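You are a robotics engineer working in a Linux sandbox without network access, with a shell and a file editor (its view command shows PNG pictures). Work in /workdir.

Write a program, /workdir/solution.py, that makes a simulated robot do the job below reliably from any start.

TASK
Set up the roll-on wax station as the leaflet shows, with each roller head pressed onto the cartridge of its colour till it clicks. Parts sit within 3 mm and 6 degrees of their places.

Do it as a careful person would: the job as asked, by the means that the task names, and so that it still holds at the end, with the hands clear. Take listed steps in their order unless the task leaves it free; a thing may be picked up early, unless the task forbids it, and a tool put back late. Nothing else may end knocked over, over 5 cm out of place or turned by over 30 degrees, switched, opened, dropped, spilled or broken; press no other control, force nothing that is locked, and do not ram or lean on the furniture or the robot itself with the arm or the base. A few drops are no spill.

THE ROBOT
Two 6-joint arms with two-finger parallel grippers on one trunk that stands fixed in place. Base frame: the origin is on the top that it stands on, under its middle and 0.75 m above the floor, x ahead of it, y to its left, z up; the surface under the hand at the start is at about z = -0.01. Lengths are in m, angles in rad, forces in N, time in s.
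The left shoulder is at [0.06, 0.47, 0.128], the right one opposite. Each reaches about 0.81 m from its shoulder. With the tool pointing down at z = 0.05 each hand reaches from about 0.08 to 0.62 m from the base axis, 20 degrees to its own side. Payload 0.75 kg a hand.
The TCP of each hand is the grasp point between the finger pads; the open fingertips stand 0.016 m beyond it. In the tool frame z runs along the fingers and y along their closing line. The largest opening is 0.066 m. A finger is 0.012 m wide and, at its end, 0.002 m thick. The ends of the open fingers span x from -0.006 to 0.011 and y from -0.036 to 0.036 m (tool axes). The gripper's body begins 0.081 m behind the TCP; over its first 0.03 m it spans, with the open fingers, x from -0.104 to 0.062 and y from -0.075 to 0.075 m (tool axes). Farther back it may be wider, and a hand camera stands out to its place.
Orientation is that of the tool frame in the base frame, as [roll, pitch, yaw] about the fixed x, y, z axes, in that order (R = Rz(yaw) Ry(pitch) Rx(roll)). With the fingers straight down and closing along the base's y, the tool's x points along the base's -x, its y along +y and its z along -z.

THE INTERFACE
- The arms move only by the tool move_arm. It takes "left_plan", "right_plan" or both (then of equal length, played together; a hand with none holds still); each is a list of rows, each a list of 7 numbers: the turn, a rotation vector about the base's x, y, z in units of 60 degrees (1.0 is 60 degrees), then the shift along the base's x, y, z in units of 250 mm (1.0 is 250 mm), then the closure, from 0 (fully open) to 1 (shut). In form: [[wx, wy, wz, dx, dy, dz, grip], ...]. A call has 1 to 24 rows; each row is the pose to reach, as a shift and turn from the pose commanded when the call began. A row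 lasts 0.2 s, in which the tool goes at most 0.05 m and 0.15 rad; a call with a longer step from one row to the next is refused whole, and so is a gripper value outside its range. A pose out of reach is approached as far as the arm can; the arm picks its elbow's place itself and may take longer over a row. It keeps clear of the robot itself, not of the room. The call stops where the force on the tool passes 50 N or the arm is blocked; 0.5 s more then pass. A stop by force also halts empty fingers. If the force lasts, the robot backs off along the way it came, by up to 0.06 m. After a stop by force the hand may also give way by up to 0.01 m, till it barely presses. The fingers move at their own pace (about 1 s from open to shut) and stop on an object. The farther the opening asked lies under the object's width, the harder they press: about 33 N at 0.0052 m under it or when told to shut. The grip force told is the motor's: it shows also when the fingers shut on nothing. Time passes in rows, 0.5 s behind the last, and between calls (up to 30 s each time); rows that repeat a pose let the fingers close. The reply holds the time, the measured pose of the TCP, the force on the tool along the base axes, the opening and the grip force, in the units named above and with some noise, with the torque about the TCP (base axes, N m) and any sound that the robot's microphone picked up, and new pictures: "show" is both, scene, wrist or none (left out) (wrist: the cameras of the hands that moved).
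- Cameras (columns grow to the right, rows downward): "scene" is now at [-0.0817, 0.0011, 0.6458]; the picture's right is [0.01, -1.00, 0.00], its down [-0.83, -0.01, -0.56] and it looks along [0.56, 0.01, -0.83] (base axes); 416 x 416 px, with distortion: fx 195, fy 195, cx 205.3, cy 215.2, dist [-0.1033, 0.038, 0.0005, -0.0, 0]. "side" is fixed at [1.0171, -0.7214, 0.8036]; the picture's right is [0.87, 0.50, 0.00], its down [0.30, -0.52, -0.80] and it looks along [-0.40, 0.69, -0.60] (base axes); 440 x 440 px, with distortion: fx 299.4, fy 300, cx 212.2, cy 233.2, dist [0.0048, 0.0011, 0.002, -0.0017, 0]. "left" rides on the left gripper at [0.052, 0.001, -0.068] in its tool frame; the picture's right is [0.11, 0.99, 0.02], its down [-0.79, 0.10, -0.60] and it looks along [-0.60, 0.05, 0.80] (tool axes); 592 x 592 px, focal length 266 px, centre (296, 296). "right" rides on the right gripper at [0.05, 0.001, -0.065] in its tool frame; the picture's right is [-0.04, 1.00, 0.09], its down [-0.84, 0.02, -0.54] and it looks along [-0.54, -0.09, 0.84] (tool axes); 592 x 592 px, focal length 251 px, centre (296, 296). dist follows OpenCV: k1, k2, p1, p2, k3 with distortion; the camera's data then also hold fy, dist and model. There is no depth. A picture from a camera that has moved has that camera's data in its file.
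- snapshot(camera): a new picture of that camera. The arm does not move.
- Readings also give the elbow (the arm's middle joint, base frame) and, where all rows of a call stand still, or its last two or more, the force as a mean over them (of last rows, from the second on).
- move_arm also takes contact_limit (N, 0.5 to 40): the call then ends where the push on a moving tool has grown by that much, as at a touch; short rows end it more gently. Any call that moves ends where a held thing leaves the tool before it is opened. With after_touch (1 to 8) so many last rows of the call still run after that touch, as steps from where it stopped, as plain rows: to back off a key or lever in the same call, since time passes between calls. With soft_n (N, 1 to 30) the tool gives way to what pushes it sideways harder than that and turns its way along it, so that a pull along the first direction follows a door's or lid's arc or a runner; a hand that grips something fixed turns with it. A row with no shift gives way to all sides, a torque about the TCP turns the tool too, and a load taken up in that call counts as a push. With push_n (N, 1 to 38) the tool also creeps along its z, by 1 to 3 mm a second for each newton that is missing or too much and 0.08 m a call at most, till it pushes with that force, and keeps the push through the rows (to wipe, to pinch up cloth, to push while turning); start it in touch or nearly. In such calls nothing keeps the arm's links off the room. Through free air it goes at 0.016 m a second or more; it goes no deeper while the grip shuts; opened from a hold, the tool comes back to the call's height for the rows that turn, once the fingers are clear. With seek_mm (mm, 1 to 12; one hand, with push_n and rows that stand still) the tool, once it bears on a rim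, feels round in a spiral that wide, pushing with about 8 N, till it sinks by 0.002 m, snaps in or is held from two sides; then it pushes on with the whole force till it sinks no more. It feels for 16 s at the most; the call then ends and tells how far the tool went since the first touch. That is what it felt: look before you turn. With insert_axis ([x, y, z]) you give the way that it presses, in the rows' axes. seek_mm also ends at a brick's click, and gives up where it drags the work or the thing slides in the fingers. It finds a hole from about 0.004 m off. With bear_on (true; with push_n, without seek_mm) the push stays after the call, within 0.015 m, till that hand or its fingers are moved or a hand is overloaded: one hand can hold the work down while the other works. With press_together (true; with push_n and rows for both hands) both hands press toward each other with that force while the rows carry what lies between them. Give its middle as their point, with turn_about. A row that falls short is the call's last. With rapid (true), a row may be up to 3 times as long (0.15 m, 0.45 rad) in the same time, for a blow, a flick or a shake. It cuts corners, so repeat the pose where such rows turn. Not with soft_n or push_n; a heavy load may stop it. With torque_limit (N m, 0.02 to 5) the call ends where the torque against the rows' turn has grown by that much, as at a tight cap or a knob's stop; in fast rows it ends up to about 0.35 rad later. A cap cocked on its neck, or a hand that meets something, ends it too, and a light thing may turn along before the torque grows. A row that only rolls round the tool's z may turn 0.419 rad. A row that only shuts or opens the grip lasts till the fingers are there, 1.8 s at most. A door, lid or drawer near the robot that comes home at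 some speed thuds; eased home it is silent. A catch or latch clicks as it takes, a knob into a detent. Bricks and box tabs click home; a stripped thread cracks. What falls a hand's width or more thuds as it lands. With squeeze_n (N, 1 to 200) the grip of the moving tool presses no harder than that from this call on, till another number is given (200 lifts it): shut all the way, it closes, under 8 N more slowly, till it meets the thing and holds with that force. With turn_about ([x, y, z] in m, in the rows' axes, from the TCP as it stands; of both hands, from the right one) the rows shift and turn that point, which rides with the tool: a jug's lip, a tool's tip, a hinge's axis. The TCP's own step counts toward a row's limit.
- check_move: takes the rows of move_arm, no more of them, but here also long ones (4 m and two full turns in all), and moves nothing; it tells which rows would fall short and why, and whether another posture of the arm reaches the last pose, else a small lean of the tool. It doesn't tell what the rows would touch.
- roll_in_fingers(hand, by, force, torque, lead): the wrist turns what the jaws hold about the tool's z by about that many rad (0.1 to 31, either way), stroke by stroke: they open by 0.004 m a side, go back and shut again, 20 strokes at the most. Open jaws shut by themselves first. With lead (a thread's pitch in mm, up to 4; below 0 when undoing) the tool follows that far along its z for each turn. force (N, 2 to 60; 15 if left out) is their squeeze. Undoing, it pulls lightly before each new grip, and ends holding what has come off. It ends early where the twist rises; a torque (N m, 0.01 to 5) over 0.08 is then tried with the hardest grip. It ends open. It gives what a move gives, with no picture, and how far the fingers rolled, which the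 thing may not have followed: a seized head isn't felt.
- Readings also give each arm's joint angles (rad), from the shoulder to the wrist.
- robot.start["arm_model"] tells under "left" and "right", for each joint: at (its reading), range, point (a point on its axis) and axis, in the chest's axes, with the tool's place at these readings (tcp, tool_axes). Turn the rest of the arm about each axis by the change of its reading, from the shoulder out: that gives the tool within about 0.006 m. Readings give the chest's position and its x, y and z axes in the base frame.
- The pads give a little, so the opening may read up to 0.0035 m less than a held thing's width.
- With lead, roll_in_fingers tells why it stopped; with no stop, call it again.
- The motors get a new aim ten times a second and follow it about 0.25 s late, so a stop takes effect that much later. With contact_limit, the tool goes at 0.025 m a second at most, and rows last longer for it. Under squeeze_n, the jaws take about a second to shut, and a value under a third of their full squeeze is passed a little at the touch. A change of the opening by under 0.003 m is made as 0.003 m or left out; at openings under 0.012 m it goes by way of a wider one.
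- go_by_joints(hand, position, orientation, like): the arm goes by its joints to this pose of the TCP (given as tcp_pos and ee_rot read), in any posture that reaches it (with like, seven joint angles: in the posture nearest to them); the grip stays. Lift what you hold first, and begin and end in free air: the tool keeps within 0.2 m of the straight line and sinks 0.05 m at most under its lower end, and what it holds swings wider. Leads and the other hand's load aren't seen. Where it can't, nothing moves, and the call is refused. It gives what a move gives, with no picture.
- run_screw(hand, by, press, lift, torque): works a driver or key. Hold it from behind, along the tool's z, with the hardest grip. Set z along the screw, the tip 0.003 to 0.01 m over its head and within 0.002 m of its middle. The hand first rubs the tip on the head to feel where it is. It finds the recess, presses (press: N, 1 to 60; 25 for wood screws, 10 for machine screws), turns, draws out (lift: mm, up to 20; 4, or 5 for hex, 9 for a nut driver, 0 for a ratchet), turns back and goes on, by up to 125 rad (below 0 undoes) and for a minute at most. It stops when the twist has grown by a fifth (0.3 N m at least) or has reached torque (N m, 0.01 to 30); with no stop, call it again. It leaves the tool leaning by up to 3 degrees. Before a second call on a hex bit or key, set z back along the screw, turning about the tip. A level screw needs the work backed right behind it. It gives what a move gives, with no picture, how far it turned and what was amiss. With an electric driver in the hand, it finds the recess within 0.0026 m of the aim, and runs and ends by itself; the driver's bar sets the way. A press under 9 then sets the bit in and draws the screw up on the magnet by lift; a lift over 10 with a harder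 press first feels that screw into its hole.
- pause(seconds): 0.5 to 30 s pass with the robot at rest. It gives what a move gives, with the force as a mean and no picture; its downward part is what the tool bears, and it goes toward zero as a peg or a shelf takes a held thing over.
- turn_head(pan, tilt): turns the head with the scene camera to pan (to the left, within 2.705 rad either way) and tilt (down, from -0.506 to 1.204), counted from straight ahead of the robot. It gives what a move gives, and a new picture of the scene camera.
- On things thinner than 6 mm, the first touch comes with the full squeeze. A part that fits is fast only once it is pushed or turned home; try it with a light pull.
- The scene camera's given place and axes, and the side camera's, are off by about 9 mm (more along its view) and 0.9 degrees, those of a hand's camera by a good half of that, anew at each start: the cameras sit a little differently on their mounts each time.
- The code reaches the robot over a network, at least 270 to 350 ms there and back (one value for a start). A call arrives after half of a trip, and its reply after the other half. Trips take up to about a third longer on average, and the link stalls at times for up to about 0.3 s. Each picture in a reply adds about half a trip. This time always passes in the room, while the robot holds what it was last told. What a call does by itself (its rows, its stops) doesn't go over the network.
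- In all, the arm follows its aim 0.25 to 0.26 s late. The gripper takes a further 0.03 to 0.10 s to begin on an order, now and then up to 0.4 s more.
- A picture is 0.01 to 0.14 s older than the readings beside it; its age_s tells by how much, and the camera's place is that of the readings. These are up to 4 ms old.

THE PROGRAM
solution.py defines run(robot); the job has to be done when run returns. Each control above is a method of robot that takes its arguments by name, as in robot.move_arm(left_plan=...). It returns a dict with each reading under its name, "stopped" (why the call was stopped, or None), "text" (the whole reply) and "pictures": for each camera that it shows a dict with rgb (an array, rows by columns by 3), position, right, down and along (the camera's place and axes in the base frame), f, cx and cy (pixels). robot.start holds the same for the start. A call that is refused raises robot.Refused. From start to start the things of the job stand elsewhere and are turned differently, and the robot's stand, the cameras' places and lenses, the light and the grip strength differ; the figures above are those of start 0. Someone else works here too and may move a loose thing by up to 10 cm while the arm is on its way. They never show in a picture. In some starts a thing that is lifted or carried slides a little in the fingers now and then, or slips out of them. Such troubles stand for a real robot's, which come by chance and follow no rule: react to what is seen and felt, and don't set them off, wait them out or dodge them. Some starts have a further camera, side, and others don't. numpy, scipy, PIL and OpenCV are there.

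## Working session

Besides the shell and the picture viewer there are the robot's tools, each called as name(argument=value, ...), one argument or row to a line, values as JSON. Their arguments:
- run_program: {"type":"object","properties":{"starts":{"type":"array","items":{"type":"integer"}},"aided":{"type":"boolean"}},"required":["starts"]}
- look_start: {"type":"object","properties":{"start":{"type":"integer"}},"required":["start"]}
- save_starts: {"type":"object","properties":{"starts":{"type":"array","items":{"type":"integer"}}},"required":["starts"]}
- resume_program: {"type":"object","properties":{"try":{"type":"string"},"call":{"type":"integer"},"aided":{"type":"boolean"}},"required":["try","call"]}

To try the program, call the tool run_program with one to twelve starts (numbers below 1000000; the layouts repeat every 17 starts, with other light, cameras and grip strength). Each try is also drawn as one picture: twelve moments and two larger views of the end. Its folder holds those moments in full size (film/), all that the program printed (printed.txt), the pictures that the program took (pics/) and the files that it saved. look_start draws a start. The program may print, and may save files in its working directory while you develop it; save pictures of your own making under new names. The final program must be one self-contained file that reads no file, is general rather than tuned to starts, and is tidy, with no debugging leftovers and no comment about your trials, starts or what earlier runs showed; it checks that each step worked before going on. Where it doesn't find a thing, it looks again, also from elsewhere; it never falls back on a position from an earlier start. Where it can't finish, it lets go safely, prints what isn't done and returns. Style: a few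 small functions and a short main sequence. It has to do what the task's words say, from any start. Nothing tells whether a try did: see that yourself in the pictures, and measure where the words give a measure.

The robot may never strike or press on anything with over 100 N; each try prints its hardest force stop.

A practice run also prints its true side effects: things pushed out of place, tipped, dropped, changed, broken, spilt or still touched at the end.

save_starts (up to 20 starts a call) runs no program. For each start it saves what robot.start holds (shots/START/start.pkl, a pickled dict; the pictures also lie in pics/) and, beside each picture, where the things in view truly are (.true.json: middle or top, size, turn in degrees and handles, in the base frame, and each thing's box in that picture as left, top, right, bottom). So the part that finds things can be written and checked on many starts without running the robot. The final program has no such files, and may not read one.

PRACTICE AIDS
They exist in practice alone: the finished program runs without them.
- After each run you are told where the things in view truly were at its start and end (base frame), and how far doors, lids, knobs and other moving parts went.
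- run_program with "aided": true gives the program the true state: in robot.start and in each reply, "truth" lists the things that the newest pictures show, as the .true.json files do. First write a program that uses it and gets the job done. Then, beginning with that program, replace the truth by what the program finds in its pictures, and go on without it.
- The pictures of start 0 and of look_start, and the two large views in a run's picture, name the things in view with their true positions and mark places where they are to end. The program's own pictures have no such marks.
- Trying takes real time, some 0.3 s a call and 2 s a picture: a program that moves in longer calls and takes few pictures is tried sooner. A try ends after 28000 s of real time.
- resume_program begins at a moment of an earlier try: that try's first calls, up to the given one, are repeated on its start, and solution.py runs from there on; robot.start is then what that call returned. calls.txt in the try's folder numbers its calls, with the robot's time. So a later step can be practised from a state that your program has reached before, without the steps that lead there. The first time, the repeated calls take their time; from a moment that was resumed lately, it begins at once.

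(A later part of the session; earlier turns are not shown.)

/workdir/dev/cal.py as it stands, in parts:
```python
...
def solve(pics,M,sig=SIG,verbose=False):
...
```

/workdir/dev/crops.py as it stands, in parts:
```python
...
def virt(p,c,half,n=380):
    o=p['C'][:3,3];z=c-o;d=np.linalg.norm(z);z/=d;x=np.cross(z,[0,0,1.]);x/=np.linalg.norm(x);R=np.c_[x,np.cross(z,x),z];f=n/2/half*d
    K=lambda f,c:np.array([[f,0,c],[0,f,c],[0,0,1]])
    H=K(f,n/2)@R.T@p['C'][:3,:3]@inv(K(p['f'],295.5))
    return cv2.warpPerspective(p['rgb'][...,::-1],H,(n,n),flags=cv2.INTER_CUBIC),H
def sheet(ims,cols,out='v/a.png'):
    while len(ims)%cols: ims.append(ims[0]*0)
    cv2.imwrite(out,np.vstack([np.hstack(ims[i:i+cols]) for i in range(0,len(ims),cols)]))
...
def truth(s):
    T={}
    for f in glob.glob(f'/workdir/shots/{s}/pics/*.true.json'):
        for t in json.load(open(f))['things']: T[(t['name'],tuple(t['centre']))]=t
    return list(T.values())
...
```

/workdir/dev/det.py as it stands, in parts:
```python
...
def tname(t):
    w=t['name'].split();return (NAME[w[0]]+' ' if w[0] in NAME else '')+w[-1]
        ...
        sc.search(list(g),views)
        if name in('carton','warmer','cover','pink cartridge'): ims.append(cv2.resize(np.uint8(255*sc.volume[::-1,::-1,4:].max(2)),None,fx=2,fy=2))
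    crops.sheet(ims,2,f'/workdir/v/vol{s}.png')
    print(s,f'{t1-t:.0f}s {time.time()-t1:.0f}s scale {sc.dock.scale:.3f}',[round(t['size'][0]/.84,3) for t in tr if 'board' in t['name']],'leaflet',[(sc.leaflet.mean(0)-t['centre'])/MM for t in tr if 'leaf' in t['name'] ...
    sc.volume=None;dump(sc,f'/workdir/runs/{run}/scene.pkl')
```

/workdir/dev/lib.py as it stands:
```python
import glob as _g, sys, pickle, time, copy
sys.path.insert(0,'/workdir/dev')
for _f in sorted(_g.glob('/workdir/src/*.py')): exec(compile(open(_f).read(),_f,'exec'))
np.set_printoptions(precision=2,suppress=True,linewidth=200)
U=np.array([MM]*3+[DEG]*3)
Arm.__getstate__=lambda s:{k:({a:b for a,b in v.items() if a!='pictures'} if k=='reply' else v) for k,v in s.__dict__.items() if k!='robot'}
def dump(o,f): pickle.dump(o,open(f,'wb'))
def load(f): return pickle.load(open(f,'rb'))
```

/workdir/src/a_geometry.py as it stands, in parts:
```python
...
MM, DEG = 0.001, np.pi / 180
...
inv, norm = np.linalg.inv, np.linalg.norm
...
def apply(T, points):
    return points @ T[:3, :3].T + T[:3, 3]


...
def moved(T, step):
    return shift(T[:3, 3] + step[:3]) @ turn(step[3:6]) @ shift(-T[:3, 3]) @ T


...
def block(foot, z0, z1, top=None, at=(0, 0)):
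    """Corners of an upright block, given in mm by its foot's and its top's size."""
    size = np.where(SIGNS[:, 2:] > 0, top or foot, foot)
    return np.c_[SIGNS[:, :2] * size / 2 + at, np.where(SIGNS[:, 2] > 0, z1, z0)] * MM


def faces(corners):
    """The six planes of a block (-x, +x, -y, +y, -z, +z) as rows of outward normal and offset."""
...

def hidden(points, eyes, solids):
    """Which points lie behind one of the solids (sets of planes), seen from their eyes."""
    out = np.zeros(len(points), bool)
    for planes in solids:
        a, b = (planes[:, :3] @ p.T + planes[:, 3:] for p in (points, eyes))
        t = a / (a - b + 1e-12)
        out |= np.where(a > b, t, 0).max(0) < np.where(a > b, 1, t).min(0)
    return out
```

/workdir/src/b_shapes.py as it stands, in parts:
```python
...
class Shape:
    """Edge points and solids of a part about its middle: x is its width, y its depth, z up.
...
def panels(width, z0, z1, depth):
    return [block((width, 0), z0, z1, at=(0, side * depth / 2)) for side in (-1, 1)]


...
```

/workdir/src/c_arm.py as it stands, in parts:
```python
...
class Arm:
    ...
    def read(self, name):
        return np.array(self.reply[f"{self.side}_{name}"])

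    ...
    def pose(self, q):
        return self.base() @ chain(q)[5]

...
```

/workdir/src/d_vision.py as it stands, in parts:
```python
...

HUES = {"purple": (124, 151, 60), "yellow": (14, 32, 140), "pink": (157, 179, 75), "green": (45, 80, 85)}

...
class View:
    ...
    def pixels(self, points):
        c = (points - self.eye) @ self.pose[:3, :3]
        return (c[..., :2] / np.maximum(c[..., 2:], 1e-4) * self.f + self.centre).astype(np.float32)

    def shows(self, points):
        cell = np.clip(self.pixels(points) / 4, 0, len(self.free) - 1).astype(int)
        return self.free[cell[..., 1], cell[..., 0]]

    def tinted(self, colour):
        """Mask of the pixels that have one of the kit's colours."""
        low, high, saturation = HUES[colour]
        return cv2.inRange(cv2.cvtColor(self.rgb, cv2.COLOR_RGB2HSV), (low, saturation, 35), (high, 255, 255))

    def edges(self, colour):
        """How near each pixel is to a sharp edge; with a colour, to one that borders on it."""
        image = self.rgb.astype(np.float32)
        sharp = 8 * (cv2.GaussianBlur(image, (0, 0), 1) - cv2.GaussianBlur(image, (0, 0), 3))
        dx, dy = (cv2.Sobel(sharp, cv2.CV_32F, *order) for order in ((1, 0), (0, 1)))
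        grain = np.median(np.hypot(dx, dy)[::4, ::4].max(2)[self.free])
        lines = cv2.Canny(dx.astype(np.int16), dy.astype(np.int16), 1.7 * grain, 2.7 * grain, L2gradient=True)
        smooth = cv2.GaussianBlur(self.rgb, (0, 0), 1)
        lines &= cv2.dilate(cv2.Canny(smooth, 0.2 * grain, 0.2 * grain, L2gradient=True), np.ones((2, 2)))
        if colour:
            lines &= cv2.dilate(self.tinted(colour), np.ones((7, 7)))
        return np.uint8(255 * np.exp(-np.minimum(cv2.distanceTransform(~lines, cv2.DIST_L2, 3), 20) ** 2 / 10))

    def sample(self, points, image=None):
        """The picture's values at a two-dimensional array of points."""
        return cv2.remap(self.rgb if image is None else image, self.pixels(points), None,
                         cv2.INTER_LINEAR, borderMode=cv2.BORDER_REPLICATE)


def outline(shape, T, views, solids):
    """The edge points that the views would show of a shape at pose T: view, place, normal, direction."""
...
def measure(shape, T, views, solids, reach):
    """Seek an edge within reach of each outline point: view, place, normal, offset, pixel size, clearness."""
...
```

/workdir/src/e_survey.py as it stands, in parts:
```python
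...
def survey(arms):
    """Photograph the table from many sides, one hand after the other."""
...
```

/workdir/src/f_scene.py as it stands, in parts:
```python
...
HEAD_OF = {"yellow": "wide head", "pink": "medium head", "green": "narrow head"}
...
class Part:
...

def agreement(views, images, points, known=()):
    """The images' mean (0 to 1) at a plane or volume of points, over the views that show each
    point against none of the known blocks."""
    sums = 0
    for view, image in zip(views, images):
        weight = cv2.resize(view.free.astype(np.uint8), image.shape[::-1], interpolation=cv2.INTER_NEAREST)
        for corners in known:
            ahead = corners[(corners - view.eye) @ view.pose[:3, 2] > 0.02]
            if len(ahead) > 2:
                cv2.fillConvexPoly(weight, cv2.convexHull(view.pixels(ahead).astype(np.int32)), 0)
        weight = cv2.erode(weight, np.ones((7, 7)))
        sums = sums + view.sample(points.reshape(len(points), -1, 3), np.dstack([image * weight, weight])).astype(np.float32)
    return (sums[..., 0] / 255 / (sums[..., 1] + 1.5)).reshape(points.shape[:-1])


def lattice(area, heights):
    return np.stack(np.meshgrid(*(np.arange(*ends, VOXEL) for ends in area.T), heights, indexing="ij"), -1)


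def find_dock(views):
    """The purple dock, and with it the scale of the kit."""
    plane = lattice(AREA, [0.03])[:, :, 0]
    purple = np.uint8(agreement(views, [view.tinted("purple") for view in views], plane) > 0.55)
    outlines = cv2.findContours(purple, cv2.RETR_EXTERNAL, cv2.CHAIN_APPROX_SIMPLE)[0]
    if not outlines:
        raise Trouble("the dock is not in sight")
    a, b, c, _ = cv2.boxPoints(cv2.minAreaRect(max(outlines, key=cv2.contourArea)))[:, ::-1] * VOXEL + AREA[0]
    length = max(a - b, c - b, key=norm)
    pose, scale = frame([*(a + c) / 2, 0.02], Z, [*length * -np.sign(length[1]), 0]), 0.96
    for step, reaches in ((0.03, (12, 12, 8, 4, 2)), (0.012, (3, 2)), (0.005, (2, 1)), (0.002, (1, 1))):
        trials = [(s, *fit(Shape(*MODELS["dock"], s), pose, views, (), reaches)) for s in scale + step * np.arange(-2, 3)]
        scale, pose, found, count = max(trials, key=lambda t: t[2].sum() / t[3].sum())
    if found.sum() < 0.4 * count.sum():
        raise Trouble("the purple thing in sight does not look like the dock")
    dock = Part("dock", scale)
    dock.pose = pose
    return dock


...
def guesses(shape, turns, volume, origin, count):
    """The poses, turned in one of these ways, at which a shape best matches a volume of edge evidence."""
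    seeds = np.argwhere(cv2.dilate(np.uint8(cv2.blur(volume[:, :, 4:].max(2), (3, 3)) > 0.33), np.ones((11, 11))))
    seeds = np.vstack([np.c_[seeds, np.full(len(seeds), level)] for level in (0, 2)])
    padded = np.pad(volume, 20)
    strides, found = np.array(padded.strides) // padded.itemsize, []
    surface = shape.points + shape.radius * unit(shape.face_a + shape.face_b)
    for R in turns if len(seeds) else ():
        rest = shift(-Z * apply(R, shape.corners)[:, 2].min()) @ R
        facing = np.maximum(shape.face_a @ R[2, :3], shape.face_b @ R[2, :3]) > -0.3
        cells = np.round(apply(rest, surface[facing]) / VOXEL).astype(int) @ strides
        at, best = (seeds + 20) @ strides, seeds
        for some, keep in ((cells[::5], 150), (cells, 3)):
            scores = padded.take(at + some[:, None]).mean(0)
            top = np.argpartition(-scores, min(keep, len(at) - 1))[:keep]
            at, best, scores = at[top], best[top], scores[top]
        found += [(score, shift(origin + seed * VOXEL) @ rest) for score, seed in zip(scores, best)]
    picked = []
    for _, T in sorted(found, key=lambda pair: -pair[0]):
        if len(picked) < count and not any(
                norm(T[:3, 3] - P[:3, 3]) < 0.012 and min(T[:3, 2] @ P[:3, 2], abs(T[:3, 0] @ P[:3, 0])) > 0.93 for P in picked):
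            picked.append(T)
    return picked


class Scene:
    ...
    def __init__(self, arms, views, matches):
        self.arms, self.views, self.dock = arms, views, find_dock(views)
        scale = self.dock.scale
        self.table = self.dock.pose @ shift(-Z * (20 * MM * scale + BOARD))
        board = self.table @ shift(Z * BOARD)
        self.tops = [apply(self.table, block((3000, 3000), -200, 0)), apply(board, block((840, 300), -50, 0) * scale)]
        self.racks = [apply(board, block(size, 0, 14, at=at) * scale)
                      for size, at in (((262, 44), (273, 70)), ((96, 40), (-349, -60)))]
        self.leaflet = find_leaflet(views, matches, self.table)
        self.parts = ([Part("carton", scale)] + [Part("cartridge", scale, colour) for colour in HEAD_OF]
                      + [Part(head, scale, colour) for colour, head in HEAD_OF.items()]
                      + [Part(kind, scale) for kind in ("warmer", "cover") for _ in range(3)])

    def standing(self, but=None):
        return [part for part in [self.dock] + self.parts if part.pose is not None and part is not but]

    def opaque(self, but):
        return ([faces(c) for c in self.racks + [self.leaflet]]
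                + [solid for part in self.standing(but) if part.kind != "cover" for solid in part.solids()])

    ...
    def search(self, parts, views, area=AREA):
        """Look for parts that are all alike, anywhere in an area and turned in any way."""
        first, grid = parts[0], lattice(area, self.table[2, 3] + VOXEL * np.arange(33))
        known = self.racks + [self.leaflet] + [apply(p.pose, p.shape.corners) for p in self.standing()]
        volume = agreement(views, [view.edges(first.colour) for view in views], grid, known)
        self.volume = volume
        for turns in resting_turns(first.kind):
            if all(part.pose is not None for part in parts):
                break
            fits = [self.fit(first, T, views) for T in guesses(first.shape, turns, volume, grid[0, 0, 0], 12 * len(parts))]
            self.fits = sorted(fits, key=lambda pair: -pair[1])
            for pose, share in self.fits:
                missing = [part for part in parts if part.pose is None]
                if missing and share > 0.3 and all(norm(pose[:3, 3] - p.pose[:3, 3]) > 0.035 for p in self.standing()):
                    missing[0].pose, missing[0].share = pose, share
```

View /workdir/v/vol7.png

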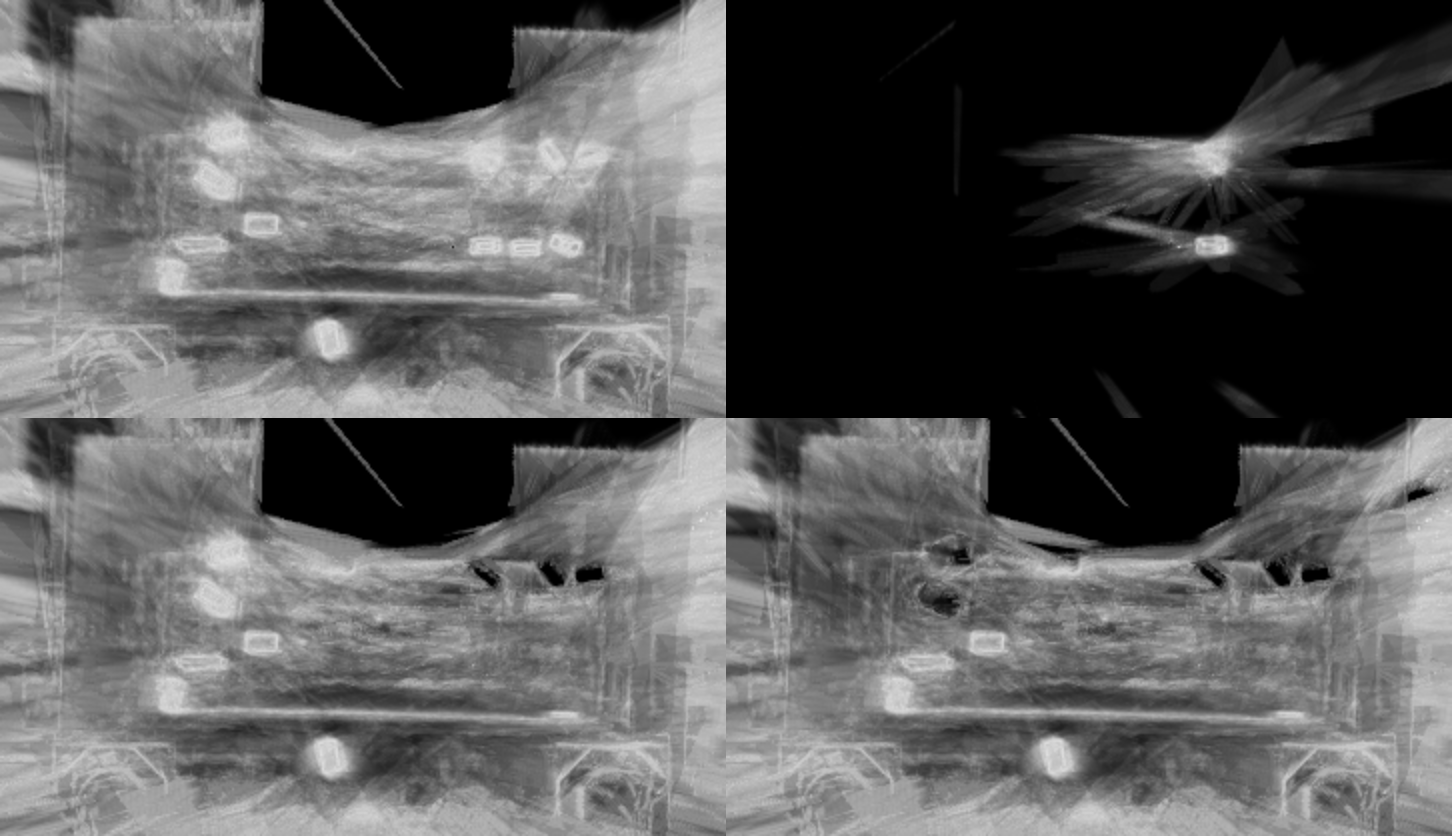

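```bash
cd /workdir && python3 - <<'E'
s=open('src/d_vision.py').read()
s=s.replace('''        return np.uint8(255 * np.exp(-np.minimum(cv2.distanceTransform(~lines, cv2.DIST_L2, 3), 20) ** 2 / 10))
''','''        near = np.exp(-np.minimum(cv2.distanceTransform(~lines, cv2.DIST_L2, 3), 20) ** 2 / 8)
        return near - cv2.GaussianBlur(near, (0, 0), 12)
''')
open('src/d_vision.py','w').write(s)
s=open('src/f_scene.py').read()
a=s.index('def agreement');b=s.index('def lattice')
s=s[:a]+'''def agreement(views, images, points):
    """The images' mean at a plane or volume of points, over the views that show each point."""
    sums, flat = 0, points.reshape(len(points), -1, 3).astype(np.float32)
    for view, image in zip(views, images):
        weight = cv2.resize(np.float32(view.free), image.shape[::-1])
        sums = sums + view.sample(flat, np.dstack([image * weight, weight]))
    return (sums[..., 0] / (sums[..., 1] + 1.5)).reshape(points.shape[:-1])


'''+s[b:]
s=s.replace('plane) > 0.55)','plane) > 140)').replace('(3, 3)) > 0.33)','(3, 3)) > 0.13)')
s=s.replace('''        known = self.racks + [self.leaflet] + [apply(p.pose, p.shape.corners) for p in self.standing()]
        volume = agreement(views, [view.edges(first.colour) for view in views], grid, known)
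''','''        volume = agreement(views, [view.edges(first.colour) for view in views], grid)
        lit = volume > 0.05
        volume[lit] *= clearance(grid[lit], [faces(c) for c in self.blocks()]) > 3 * MM
''').replace('''    def opaque(''','''    def blocks(self, but=None):
        return self.racks + [self.leaflet] + [apply(p.pose, p.shape.corners) for p in self.standing(but)]

    def opaque(''').replace('''([Part("carton", scale)] + [Part("cartridge", scale, colour) for colour in HEAD_OF]
                      + [Part(head, scale, colour) for colour, head in HEAD_OF.items()]
                      + [Part(kind, scale) for kind in ("warmer", "cover") for _ in range(3)])''','''([Part(model, scale, colour) for colour, head in HEAD_OF.items() for model in ("cartridge", head)]
                      + [Part(model, scale) for model in ["warmer"] * 3 + ["carton"] + ["cover"] * 3])''')
open('src/f_scene.py','w').write(s)
s=open('src/a_geometry.py').read()
s=s.replace('def hidden(','''def clearance(points, solids):
    """How far at least each point is from the nearest of the solids (sets of planes)."""
    rows = np.float32(np.insert(points.reshape(-1, 3).T, 3, 1, axis=0))
    return np.min([(np.float32(planes) @ rows).max(0) for planes in solids], 0).reshape(points.shape[:-1])


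def hidden(''')
open('src/a_geometry.py','w').write(s)
s=open('dev/det.py').read()
s=s.replace('255*sc.volume[::-1,::-1,4:].max(2)','(500*sc.volume[::-1,::-1,4:].max(2)).clip(0,255)').replace("[round(t['size'][0]/.84,3) for t in tr if 'board' in t['name']],'leaflet',[(sc.leaflet.mean(0)-t['centre'])/MM for t in tr if 'leaf' in t['name']],np.ptp(apply(inv(sc.table),sc.leaflet),axis=0)","np.array([100*t['size'][k]/n for w,k,n in(('dock',0,.274),('honey',2,.11),('carton',2,.1)) for t in tr if w in t['name']])")
open('dev/det.py','w').write(s)
E
cat > /tmp/a.py <<'E'
import sys; sys.path.insert(0,'/workdir/dev')
from lib import *
import crops
for s in range(8):
    sc=load(f'runs/007_start{s}/scene.pkl');o=[]
    for p in [sc.dock]+[p for p in sc.parts if p.kind=='cartridge']:
        P=apply(p.pose,np.random.default_rng(0).uniform([-.3,-.3,0.1],[.3,.3,.3],(60,3))*p.shape.size);H=[]
        for v in sc.views:
            k=v.shows(P)&~hidden(P,v.eye[None],sc.opaque(p))
            if k.sum()>30: H.append(np.median(cv2.cvtColor(v.sample(P[k][None]),cv2.COLOR_RGB2HSV)[0],0))
        o+=[p.name[:4],np.min(H,0).astype(int),np.max(H,0).astype(int)]
    print(s,*o)
arms,views,M,_=load('runs/007_start8/survey.pkl')
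for a,y in zip(arms,np.load('runs/004_start8/x.npy').reshape(2,-1)): print(a.errors[:6]/DEG,a.errors[6:12]/U,a.errors[12:]/U,'\n',y[:6]/DEG,y[9:12]/MM,y[6:9]/DEG,y[12:15]/MM)
arms,views,M,_=load('runs/007_start0/survey.pkl')
for a,y in zip(arms,np.load('runs/004_start0/x.npy').reshape(2,-1)): print(a.errors[:6]/DEG,a.errors[6:12]/U,a.errors[12:]/U,'\n',y[:6]/DEG,y[9:12]/MM,y[6:9]/DEG,y[12:15]/MM)
E
python3 /tmp/a.py
cd dev; export OMP_NUM_THREADS=1; python3 det.py 007_start{0,1,2,3} > /tmp/o1 2>&1 & python3 det.py 007_start{4,5,6,7} > /tmp/o2 2>&1; wait; cat /tmp/o1 /tmp/o2
```

```text
0 dock [132  61  96] [136 125 214] yell [ 19 200 152] [ 23 252 210] pink [156  16 163] [172 130 204] gree [58 38 92] [ 63 153 210]
1 dock [129  65 107] [131 114 227] yell [ 22 207 149] [ 23 251 221] pink [166 100 146] [169 119 219] gree [ 62 112 154] [ 65 143 173]
2 dock [130  59 117] [137 106 245] yell [ 20 205 159] [ 21 236 205] pink [163 108 155] [171 120 207] gree [ 56 114 116] [ 63 139 150]
3 dock [126  42 149] [146  83 254] yell [ 20  24 121] [ 32 255 255] pink [164  58 181] [174 128 255] gree [ 56 115 150] [ 63 134 184]
4 dock [132  42 182] [147  86 240] yell [ 20 195 162] [ 26 236 254] pink [ 10  14 188] [176 117 238] gree [ 55 109 134] [ 61 149 213]
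5 dock [129  43 118] [133  99 206] yell [ 18 196 147] [ 23 235 222] pink [165  98 156] [172 126 204] gree [ 55  44 146] [ 63 129 198]
6 dock [129  61 112] [133 120 245] yell [ 22 195 148] [ 24 232 215] pink [167  97 165] [170 110 207] gree [ 61 107 103] [ 69 146 169]
7 dock [132  34 140] [147 109 252] yell [ 4 47 79] [ 24 249 235] pink [167  95 193] [173 131 255] gree [ 50  46 119] [ 67 156 250]
[ 0.73  0.37 -0.16 -1.54  2.33  2.64] [ 6.43 -0.59  6.12 -0.08 -0.23 -0.11] [ 0.24 -0.14  0.62  0.06 -0.04  0.02] 
 [ 0.77  0.38 -0.17 -1.54  2.33  2.68] [ 6.24 -0.44  6.23] [-0.07 -0.2  -0.14] [-0.95 -0.12  0.74]
[ 1.53  0.07  0.14 -3.75  0.01  0.27] [-2.64  0.65 -3.71 -0.29 -0.26 -0.17] [-0.24  0.14 -0.62 -0.2   0.04  0.04] 
 [ 1.62  0.08  0.04 -3.75  0.1   0.26] [-2.89  0.76 -4.33] [-0.29 -0.25 -0.19] [-0.86  0.12 -0.74]
[ 0.09 -0.06  0.16  1.1   0.32  0.41] [ 0.03 -3.57 -4.05  0.13  0.06  0.06] [ 0.16 -1.86  0.33  0.13 -0.11  0.  ] 
 [0.08 0.02 0.12 1.09 0.32 0.39] [ 0.09 -3.37 -4.31] [0.16 0.07 0.04] [-0.07 -1.69  0.36]
[ 1.41 -0.17  0.   -3.37 -1.64 -1.19] [-5.15 -1.99 11.77 -0.21 -0.18 -0.11] [-0.16  1.86 -0.33 -0.2   0.11  0.03] 
 [ 1.52 -0.15 -0.05 -3.38 -1.57 -1.22] [-5.29 -1.97 11.22] [-0.22 -0.21 -0.09] [ 0.52  1.69 -0.36]
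Traceback (most recent call last):
  File "/workdir/dev/det.py", line 19, in <module>
    sc.search(list(g),views)
    ~~~~~~~~~^^^^^^^^^^^^^^^
  File "/workdir/src/f_scene.py", line 148, in search
    volume[lit] *= clearance(grid[lit], [faces(c) for c in self.blocks()]) > 3 * MM
                                         ~~~~~^^^
  File "/workdir/src/a_geometry.py", line 89, in faces
    a, b, c, d = corners[SIGNS[:, axis] == sign]
                 ~~~~~~~^^^^^^^^^^^^^^^^^^^^^^^^
IndexError: boolean index did not match indexed array along axis 0; size of axis is 16 but size of corresponding boolean axis is 8
Traceback (most recent call last):
  File "/workdir/dev/det.py", line 19, in <module>
    sc.search(list(g),views)
    ~~~~~~~~~^^^^^^^^^^^^^^^
  File "/workdir/src/f_scene.py", line 148, in search
    volume[lit] *= clearance(grid[lit], [faces(c) for c in self.blocks()]) > 3 * MM
                                         ~~~~~^^^
  File "/workdir/src/a_geometry.py", line 89, in faces
    a, b, c, d = corners[SIGNS[:, axis] == sign]
                 ~~~~~~~^^^^^^^^^^^^^^^^^^^^^^^^
IndexError: boolean index did not match indexed array along axis 0; size of axis is 16 but size of corresponding boolean axis is 8
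```

```bash
cd /workdir && python3 - <<'E'
s=open('src/f_scene.py').read()
s=s.replace("[apply(p.pose, p.shape.corners) for p in self.standing(but)]","[apply(p.pose, c) for p in self.standing(but) for c in p.shape.blocks]")
s=s.replace('''    purple = np.uint8(agreement(views, [view.tinted("purple") for view in views], plane) > 140)
    outlines = cv2.findContours(purple, cv2''','''    purple = agreement(views, [view.tinted("purple") for view in views], plane)
    patches = np.uint8(purple > 0.5 * cv2.blur(purple, (25, 25)).max())
    outlines = cv2.findContours(patches, cv2''')
open('src/f_scene.py','w').write(s)
s=open('src/d_vision.py').read()
s=s.replace('''"""Mask of the pixels that have one of the kit's colours."""''','''"""The saturation of the pixels that have one of the kit's colours, 0 elsewhere."""''').replace('''        return cv2.inRange(cv2.cvtColor(self.rgb, cv2.COLOR_RGB2HSV), (low, saturation, 35), (high, 255, 255))''','''        hsv = cv2.cvtColor(self.rgb, cv2.COLOR_RGB2HSV)
        return cv2.inRange(hsv, (low, saturation, 35), (high, 255, 255)) & hsv[..., 1]''').replace('(124, 151, 60)','(122, 153, 30)').replace('(157, 179, 75)','(157, 179, 60)').replace('''            lines &= cv2.dilate(self.tinted(colour), np.ones((7, 7)))''','''            lines[cv2.dilate(self.tinted(colour), np.ones((7, 7))) == 0] = 0''')
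open('src/d_vision.py','w').write(s)
E
cat > dev/detall.sh <<'E'
cd /workdir/dev; export OMP_NUM_THREADS=1; echo "$@" | xargs -n1 -P2 python3 det.py 2>&1
E
bash dev/detall.sh 007_start{0..8}
```

```text
1 1s 40s scale 0.945 [95.62 95.45 96.  ] 
   ca78 he77 ca82 he75 ca82 [green cartridge 5mm tilt 90 vs 90] he74 wa85 wa82 wa79 [warmer 5mm tilt 0 vs 0] ca80 [carton 4mm tilt 179 vs 0] co67 [cover 4mm tilt 180 vs 0] co67 co58 [cover 3mm tilt 179 vs 0]
0 1s 40s scale 0.939 [94.53 94.55 95.  ] 
   ca85 he73 ca72 he76 ca84 he73 wa89 wa86 wa85 ca52 [carton 730mm tilt 90 vs 0] co69 co64 co53 [cover 1mm tilt 180 vs 0]
2 1s 38s scale 0.914 [92.7  92.73 93.  ] 
   ca86 he76 ca81 he70 ca85 he71 wa86 wa82 wa77 ca53 [carton 501mm tilt 2 vs 0] co70 [cover 1mm tilt 180 vs 0] co60 co45 [cover 250mm tilt 99 vs 0]
3 1s 38s scale 0.980 [99.27 99.09 99.  ] 
   ca76 he72 ca76 he70 ca80 he73 wa86 wa81 wa38 [warmer 437mm tilt 89 vs 0] ca49 [carton 837mm tilt 90 vs 0] co60 co58 [cover 2mm tilt 180 vs 0] co48
4 1s 41s scale 0.960 [97.08 97.27 97.  ] 
   ca85 he81 ca76 he77 ca89 he77 wa84 wa82 wa77 ca50 [carton 727mm tilt 88 vs 0] co79 co69 co60
5 1s 41s scale 0.942 [95.62 95.45 95.  ] 
   ca81 he65 [yellow head 1mm tilt 4 vs 0] ca81 he68 ca84 he71 wa81 wa81 wa36 [warmer 348mm tilt 179 vs 0] ca38 [carton 499mm tilt 14 vs 0] co73 [cover 1mm tilt 180 vs 0] co55 [cover 2mm tilt 179 vs 0] co55
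6 1s 41s scale 0.923 [93.43 93.64 93.  ] 
   ca83 he74 ca82 he74 ca82 he71 wa86 wa84 wa74 ca53 [carton 501mm tilt 1 vs 0] co70 [cover 1mm tilt 180 vs 0] co57 co42 [cover 257mm tilt 90 vs 0]
7 1s 42s scale 0.970 [98.18 98.18 98.  ] 
   ca76 he78 ca76 he75 ca87 he77 wa85 wa85 wa75 ca54 [carton 733mm tilt 90 vs 0] co77 [cover 1mm tilt 180 vs 0] co65 co61
8 1s 40s scale 0.960 [97.08 97.27 97.  ] 
   ca82 he67 ca82 he74 ca84 he71 wa89 wa84 wa39 [warmer 503mm tilt 90 vs 0] ca47 [carton 430mm tilt 0 vs 0] co69 co44 [cover 501mm tilt 14 vs 0] co37 [cover 399mm tilt 80 vs 0]
```

View /workdir/v/vol7.png

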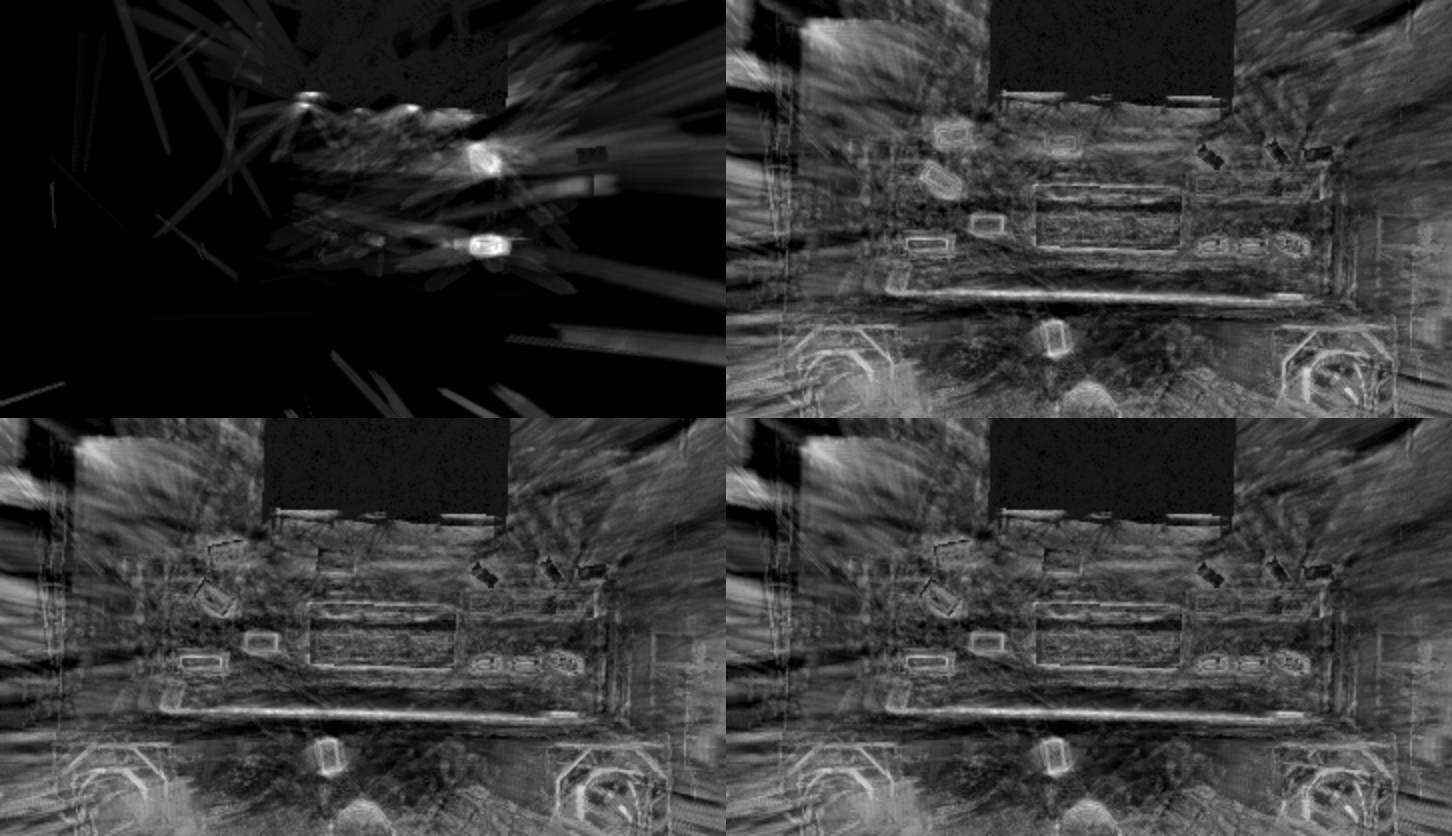

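```bash
cd /workdir && cat > /tmp/a.py <<'E'
import sys; sys.path.insert(0,'/workdir/dev')
from det import *
for s in range(9):
    sc=load(f'runs/007_start{s}/scene.pkl');tr=crops.truth(s);A=[];B=[];o=[]
    for p in sc.parts:
        if p.share>0.56:
            t=min([t for t in tr if tname(t)==p.name],key=lambda t:norm(t['centre']-p.pose[:3,3]));A.append(p.pose[:3,3]);B.append(t['centre'])
    A=np.array(A);B=np.array(B);A-=A.mean(0);B-=B.mean(0);R=Rotation.align_vectors(A,B)[0];k=norm(A)/norm(B)
    ts=[t['size'][0]/.84 for t in tr if 'board' in t['name']][0]
    for p in [sc.dock,sc.parts[0],sc.parts[6]]:
        S=ts*np.arange(0.96,1.03,0.005);r=[fit(Shape(*MODELS[p.kind],x),p.pose,sc.views,sc.opaque(p),(3,2,1,1)) for x in S];r=np.array([a[1].sum()/a[2].sum() for a in r]);o.append((S[r.argmax()]/ts).round(3))
        if p is sc.dock: o.append(r[4:11])
    print(s,'world scale',k.round(4),'res',(A-k*R.apply(B)).std(0)/MM,R.as_rotvec()/DEG,'dock tilt',R.inv().apply(sc.dock.pose[:3,2])[:2]/DEG,*o)
ims=[]
sc=load(f'runs/007_start1/scene.pkl');p=sc.dock
for v in (sc.views[10],sc.views[21]):
    im=cv2.resize(v.rgb[...,::-1],None,fx=3,fy=3,interpolation=cv2.INTER_CUBIC);u=v.pixels(outline(p.shape,p.pose,[v],[])[1])*3+1
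    for a in u: cv2.circle(im,tuple((a*16).astype(int)),24,(0,255,0),-1,cv2.LINE_AA,4)
    c=np.clip(u.mean(0).astype(int)-400,0,976);ims.append(im[c[1]:c[1]+800,c[0]:c[0]+800])
crops.sheet(ims,2)
E
python3 /tmp/a.py
```

```text
0 world scale 1.0007 res [0.38 0.3  0.31] [ 0.11 -0.06  0.43] dock tilt [0.09 0.07] 0.99 [0.84 0.85 0.86 0.85 0.83 0.82 0.79] 1.005 0.995
1 world scale 1.0001 res [0.27 0.26 0.2 ] [ 0.02 -0.32 -0.61] dock tilt [-0.11 -0.02] 0.99 [0.85 0.87 0.87 0.85 0.83 0.8  0.77] 1.0 1.0
2 world scale 1.0 res [0.42 0.25 0.36] [ 0.13  0.15 -0.1 ] dock tilt [-0.07  0.02] 0.99 [0.84 0.86 0.86 0.85 0.82 0.79 0.76] 1.0 1.0
3 world scale 0.9996 res [0.38 0.31 0.36] [ 0.03 -0.27  0.14] dock tilt [ 0.19 -0.02] 0.99 [0.82 0.83 0.83 0.82 0.8  0.77 0.74] 0.995 0.995
4 world scale 1.0002 res [0.29 0.29 0.35] [ 0.11 -0.23 -0.01] dock tilt [-0.17  0.01] 0.99 [0.87 0.88 0.89 0.88 0.86 0.83 0.8 ] 1.005 1.0
5 world scale 0.9996 res [0.37 0.26 0.42] [-0. -0.  0.] dock tilt [-0.16  0.05] 0.985 [0.83 0.83 0.83 0.82 0.8  0.77 0.74] 0.995 0.99
6 world scale 0.9997 res [0.23 0.29 0.16] [0.22 0.19 0.18] dock tilt [-0.16  0.14] 0.99 [0.85 0.86 0.86 0.84 0.82 0.79 0.76] 1.0 0.995
7 world scale 0.9997 res [0.31 0.17 0.36] [0.01 0.03 0.01] dock tilt [ 0.08 -0.02] 0.99 [0.84 0.85 0.86 0.85 0.83 0.81 0.78] 1.005 1.0
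8 world scale 1.0007 res [0.36 0.24 0.41] [0.16 0.17 0.41] dock tilt [-0.03  0.02] 0.99 [0.83 0.84 0.85 0.84 0.82 0.79 0.76] 1.005 1.0
```

View /workdir/v/a.png

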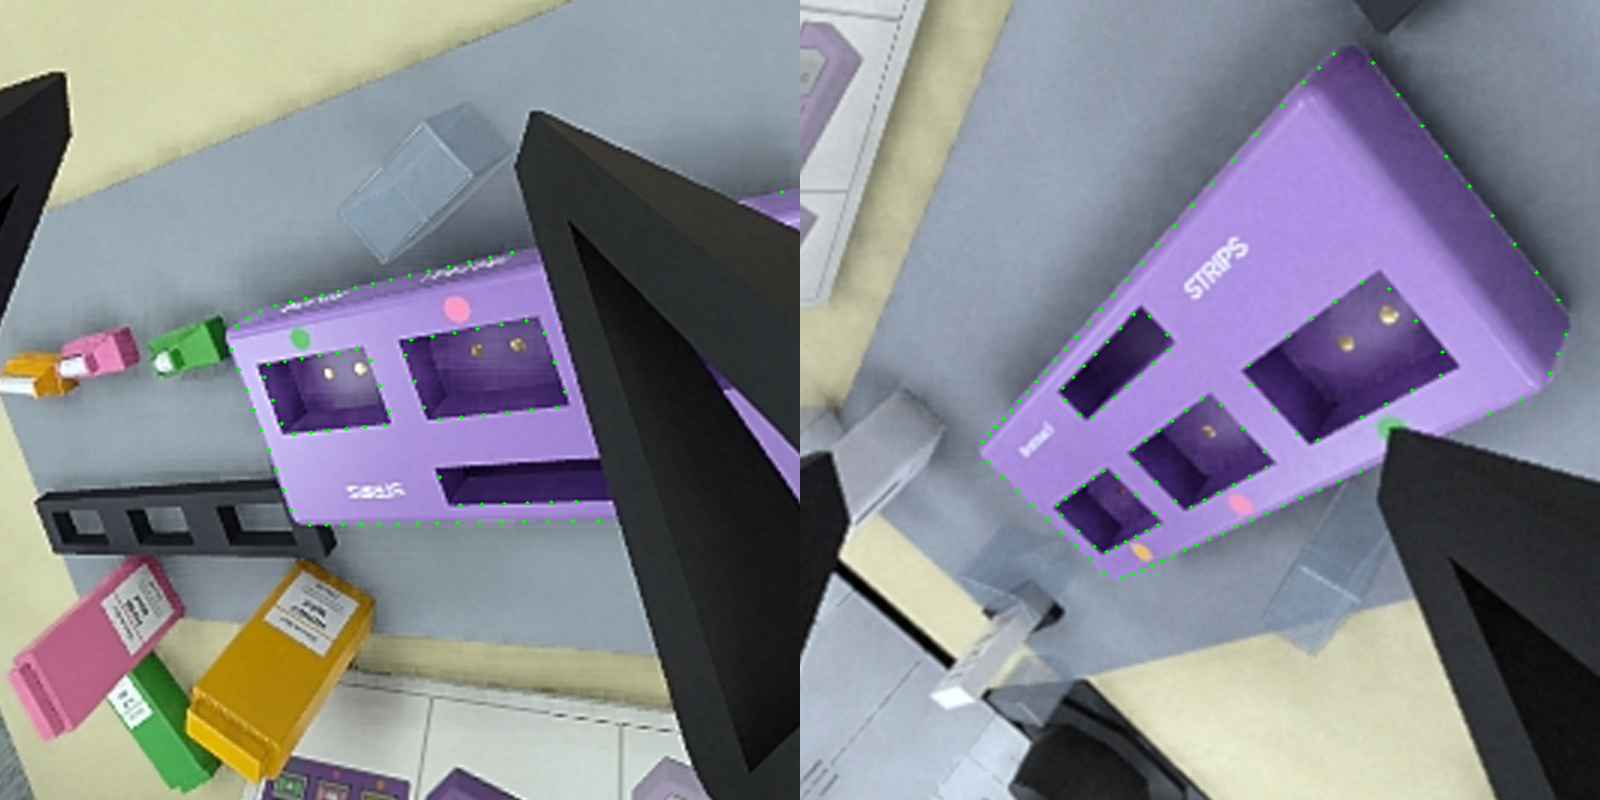

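```bash
cd /workdir && cat > dev/dims2.py <<'E'
from det import *
def head(w,d,zs,tw,td,zt,h,ew): return [(block((w,d),0,zs),0.4),(block((w,d),zs,zt,(tw,td)),0.0)]+[(block((2.2,td),zt,h,at=(s*(ew/2-1.1),0)),0.5) for s in (-1,1)],[]
MM_={'dock':([274,112,40,4,85,-16,66.8,38.8,36,76.8,18.8],lambda w,d,h,r,bx,by,bw,bd,sy,sw,sd:([(block((w,d),0,h),r)],[rim((bw,bd),h,(k*bx,by)) for k in(-1,0,1)]+[rim((sw,sd),h,(0,sy))])),
 'warmer':([66,38,100,4,52.8,24.8,13.4,38.4,83],lambda w,d,h,r,mw,md,ww,z0,z1:([(block((w,d),0,h),r)],[rim((mw,md),h)]+panels(ww,z0,z1,d))),
 'cartridge':([52,24,100,3,46,18,110,2.2,38.4,9.4,50],lambda w,d,h,r,nw,nd,H,nr,lw,z0,z1:([(block((w,d),0,h),r),(block((nw,nd),h-4,H),nr)],panels(lw,z0,z1,d))),
 'cover':([59,31,56,0.8],lambda w,d,h,r:([(block((w,d),0,h),r)],[])),
 'yellow head':([52,24,14,45,11.5,26,31.3,46],head),'pink head':([52,24,14,26.5,11.5,26,31.3,29],head),'green head':([52,24,14,12.5,11.5,26,31.3,16],head)}
SC=[(load(f'/workdir/runs/007_start{s}/scene.pkl'),[t['size'][0]/.84 for t in crops.truth(s) if 'board' in t['name']][0]) for s in range(9)]
for name,(d0,mk) in MM_.items():
    d=np.array(d0,float);inst=[[p.pose,sorted([v for v in sc.views if v.shows(p.pose[:3,3])],key=lambda v:norm(v.eye-p.pose[:3,3]))[:12],k,sc.opaque(p)] for sc,k in SC for p in sc.standing() if name in p.name and getattr(p,'share',1)>0.56]
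    for reach in (3*MM,2*MM,MM,MM,MM,MM,MM,MM):
        rows=[];rhs=[]
        for k,(T,vs,s,occ) in enumerate(inst):
            vi,P,N,off,px,w=measure(Shape(*mk(*d),s),T,vs,occ,reach);J=np.zeros((len(vi),len(d)+6*len(inst)))
            try:
                for j in range(len(d)): J[:,j]=dot(outline(Shape(*mk(*(d+1e-6*np.eye(len(d))[j])),s),T,vs,occ)[1]-P,N)/1e-6
            except ValueError: pass
            J[:,len(d)+6*k:][:,:6]=np.c_[N,np.cross(P-T[:3,3],N)];w=np.sqrt(w/(np.maximum(0.4*px,reach/4)**2+off**2))*(abs(J[:,:len(d)]).max(1)<0.01);rows.append(J*w[:,None]);rhs.append(off*w)
        A=np.vstack(rows);b=np.concatenate(rhs);x=np.linalg.solve(A.T@A+np.eye(A.shape[1]),A.T@b+np.r_[d0-d,np.zeros(6*len(inst))]);d+=x[:len(d)]
        for k,i in enumerate(inst): i[0]=moved(i[0],x[len(d)+6*k:][:6])
    print(name,d,flush=True)
E
cd dev && python3 dims2.py; cat > /tmp/a.py <<'E'
import sys; sys.path.insert(0,'/workdir/dev')
from det import *
ims=[]
for s,k in((4,2),(4,0),(0,2),(7,0)):
    sc=load(f'/workdir/runs/007_start{s}/scene.pkl');p=sc.parts[10+k];print(p.pose[:3,2:].T)
    for v in sorted([v for v in sc.views if v.shows(apply(p.pose,p.shape.corners)).all()],key=lambda v:norm(v.eye-p.pose[:3,3]))[:5]:
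        im=crops.virt({'C':v.pose,'f':v.f,'rgb':v.rgb},p.pose[:3,3],0.05,260)[0].astype(float);ims.append(np.uint8(((im-np.median(im,(0,1)))*2.5+128).clip(0,255)))
    while len(ims)%5: ims.append(ims[0]*0)
crops.sheet(ims,5,'/workdir/v/a.png')
E
python3 /tmp/a.py
```

```text
dock [274.24 112.08  37.69   6.91  86.02 -16.1   66.5   38.53  35.94  76.32  18.23]
warmer [66.09 38.13 99.57  4.02 52.52 24.46 12.96 38.69 82.8 ]
cartridge [ 51.83  24.33 102.38   3.34  46.    18.82 111.09   5.15  38.65   9.33  50.41]
cover [58.31 29.87 54.34 -0.27]
yellow head [51.38 23.52 13.82 43.89 11.84 27.3  31.38 45.11]
pink head [51.84 23.98 14.2  26.7  11.58 27.43 31.06 29.6 ]
green head [51.48 23.65 14.08 12.1  11.47 26.96 30.74 15.79]
[[-0.    0.    1.  ]
 [ 0.28  0.21  0.03]]
[[-0.84 -0.54 -0.  ]
 [ 0.14 -0.11  0.01]]
[[ 0.    0.   -1.  ]
 [ 0.35  0.21  0.02]]
[[-0.01  0.01 -1.  ]
 [ 0.15  0.06  0.02]]
```

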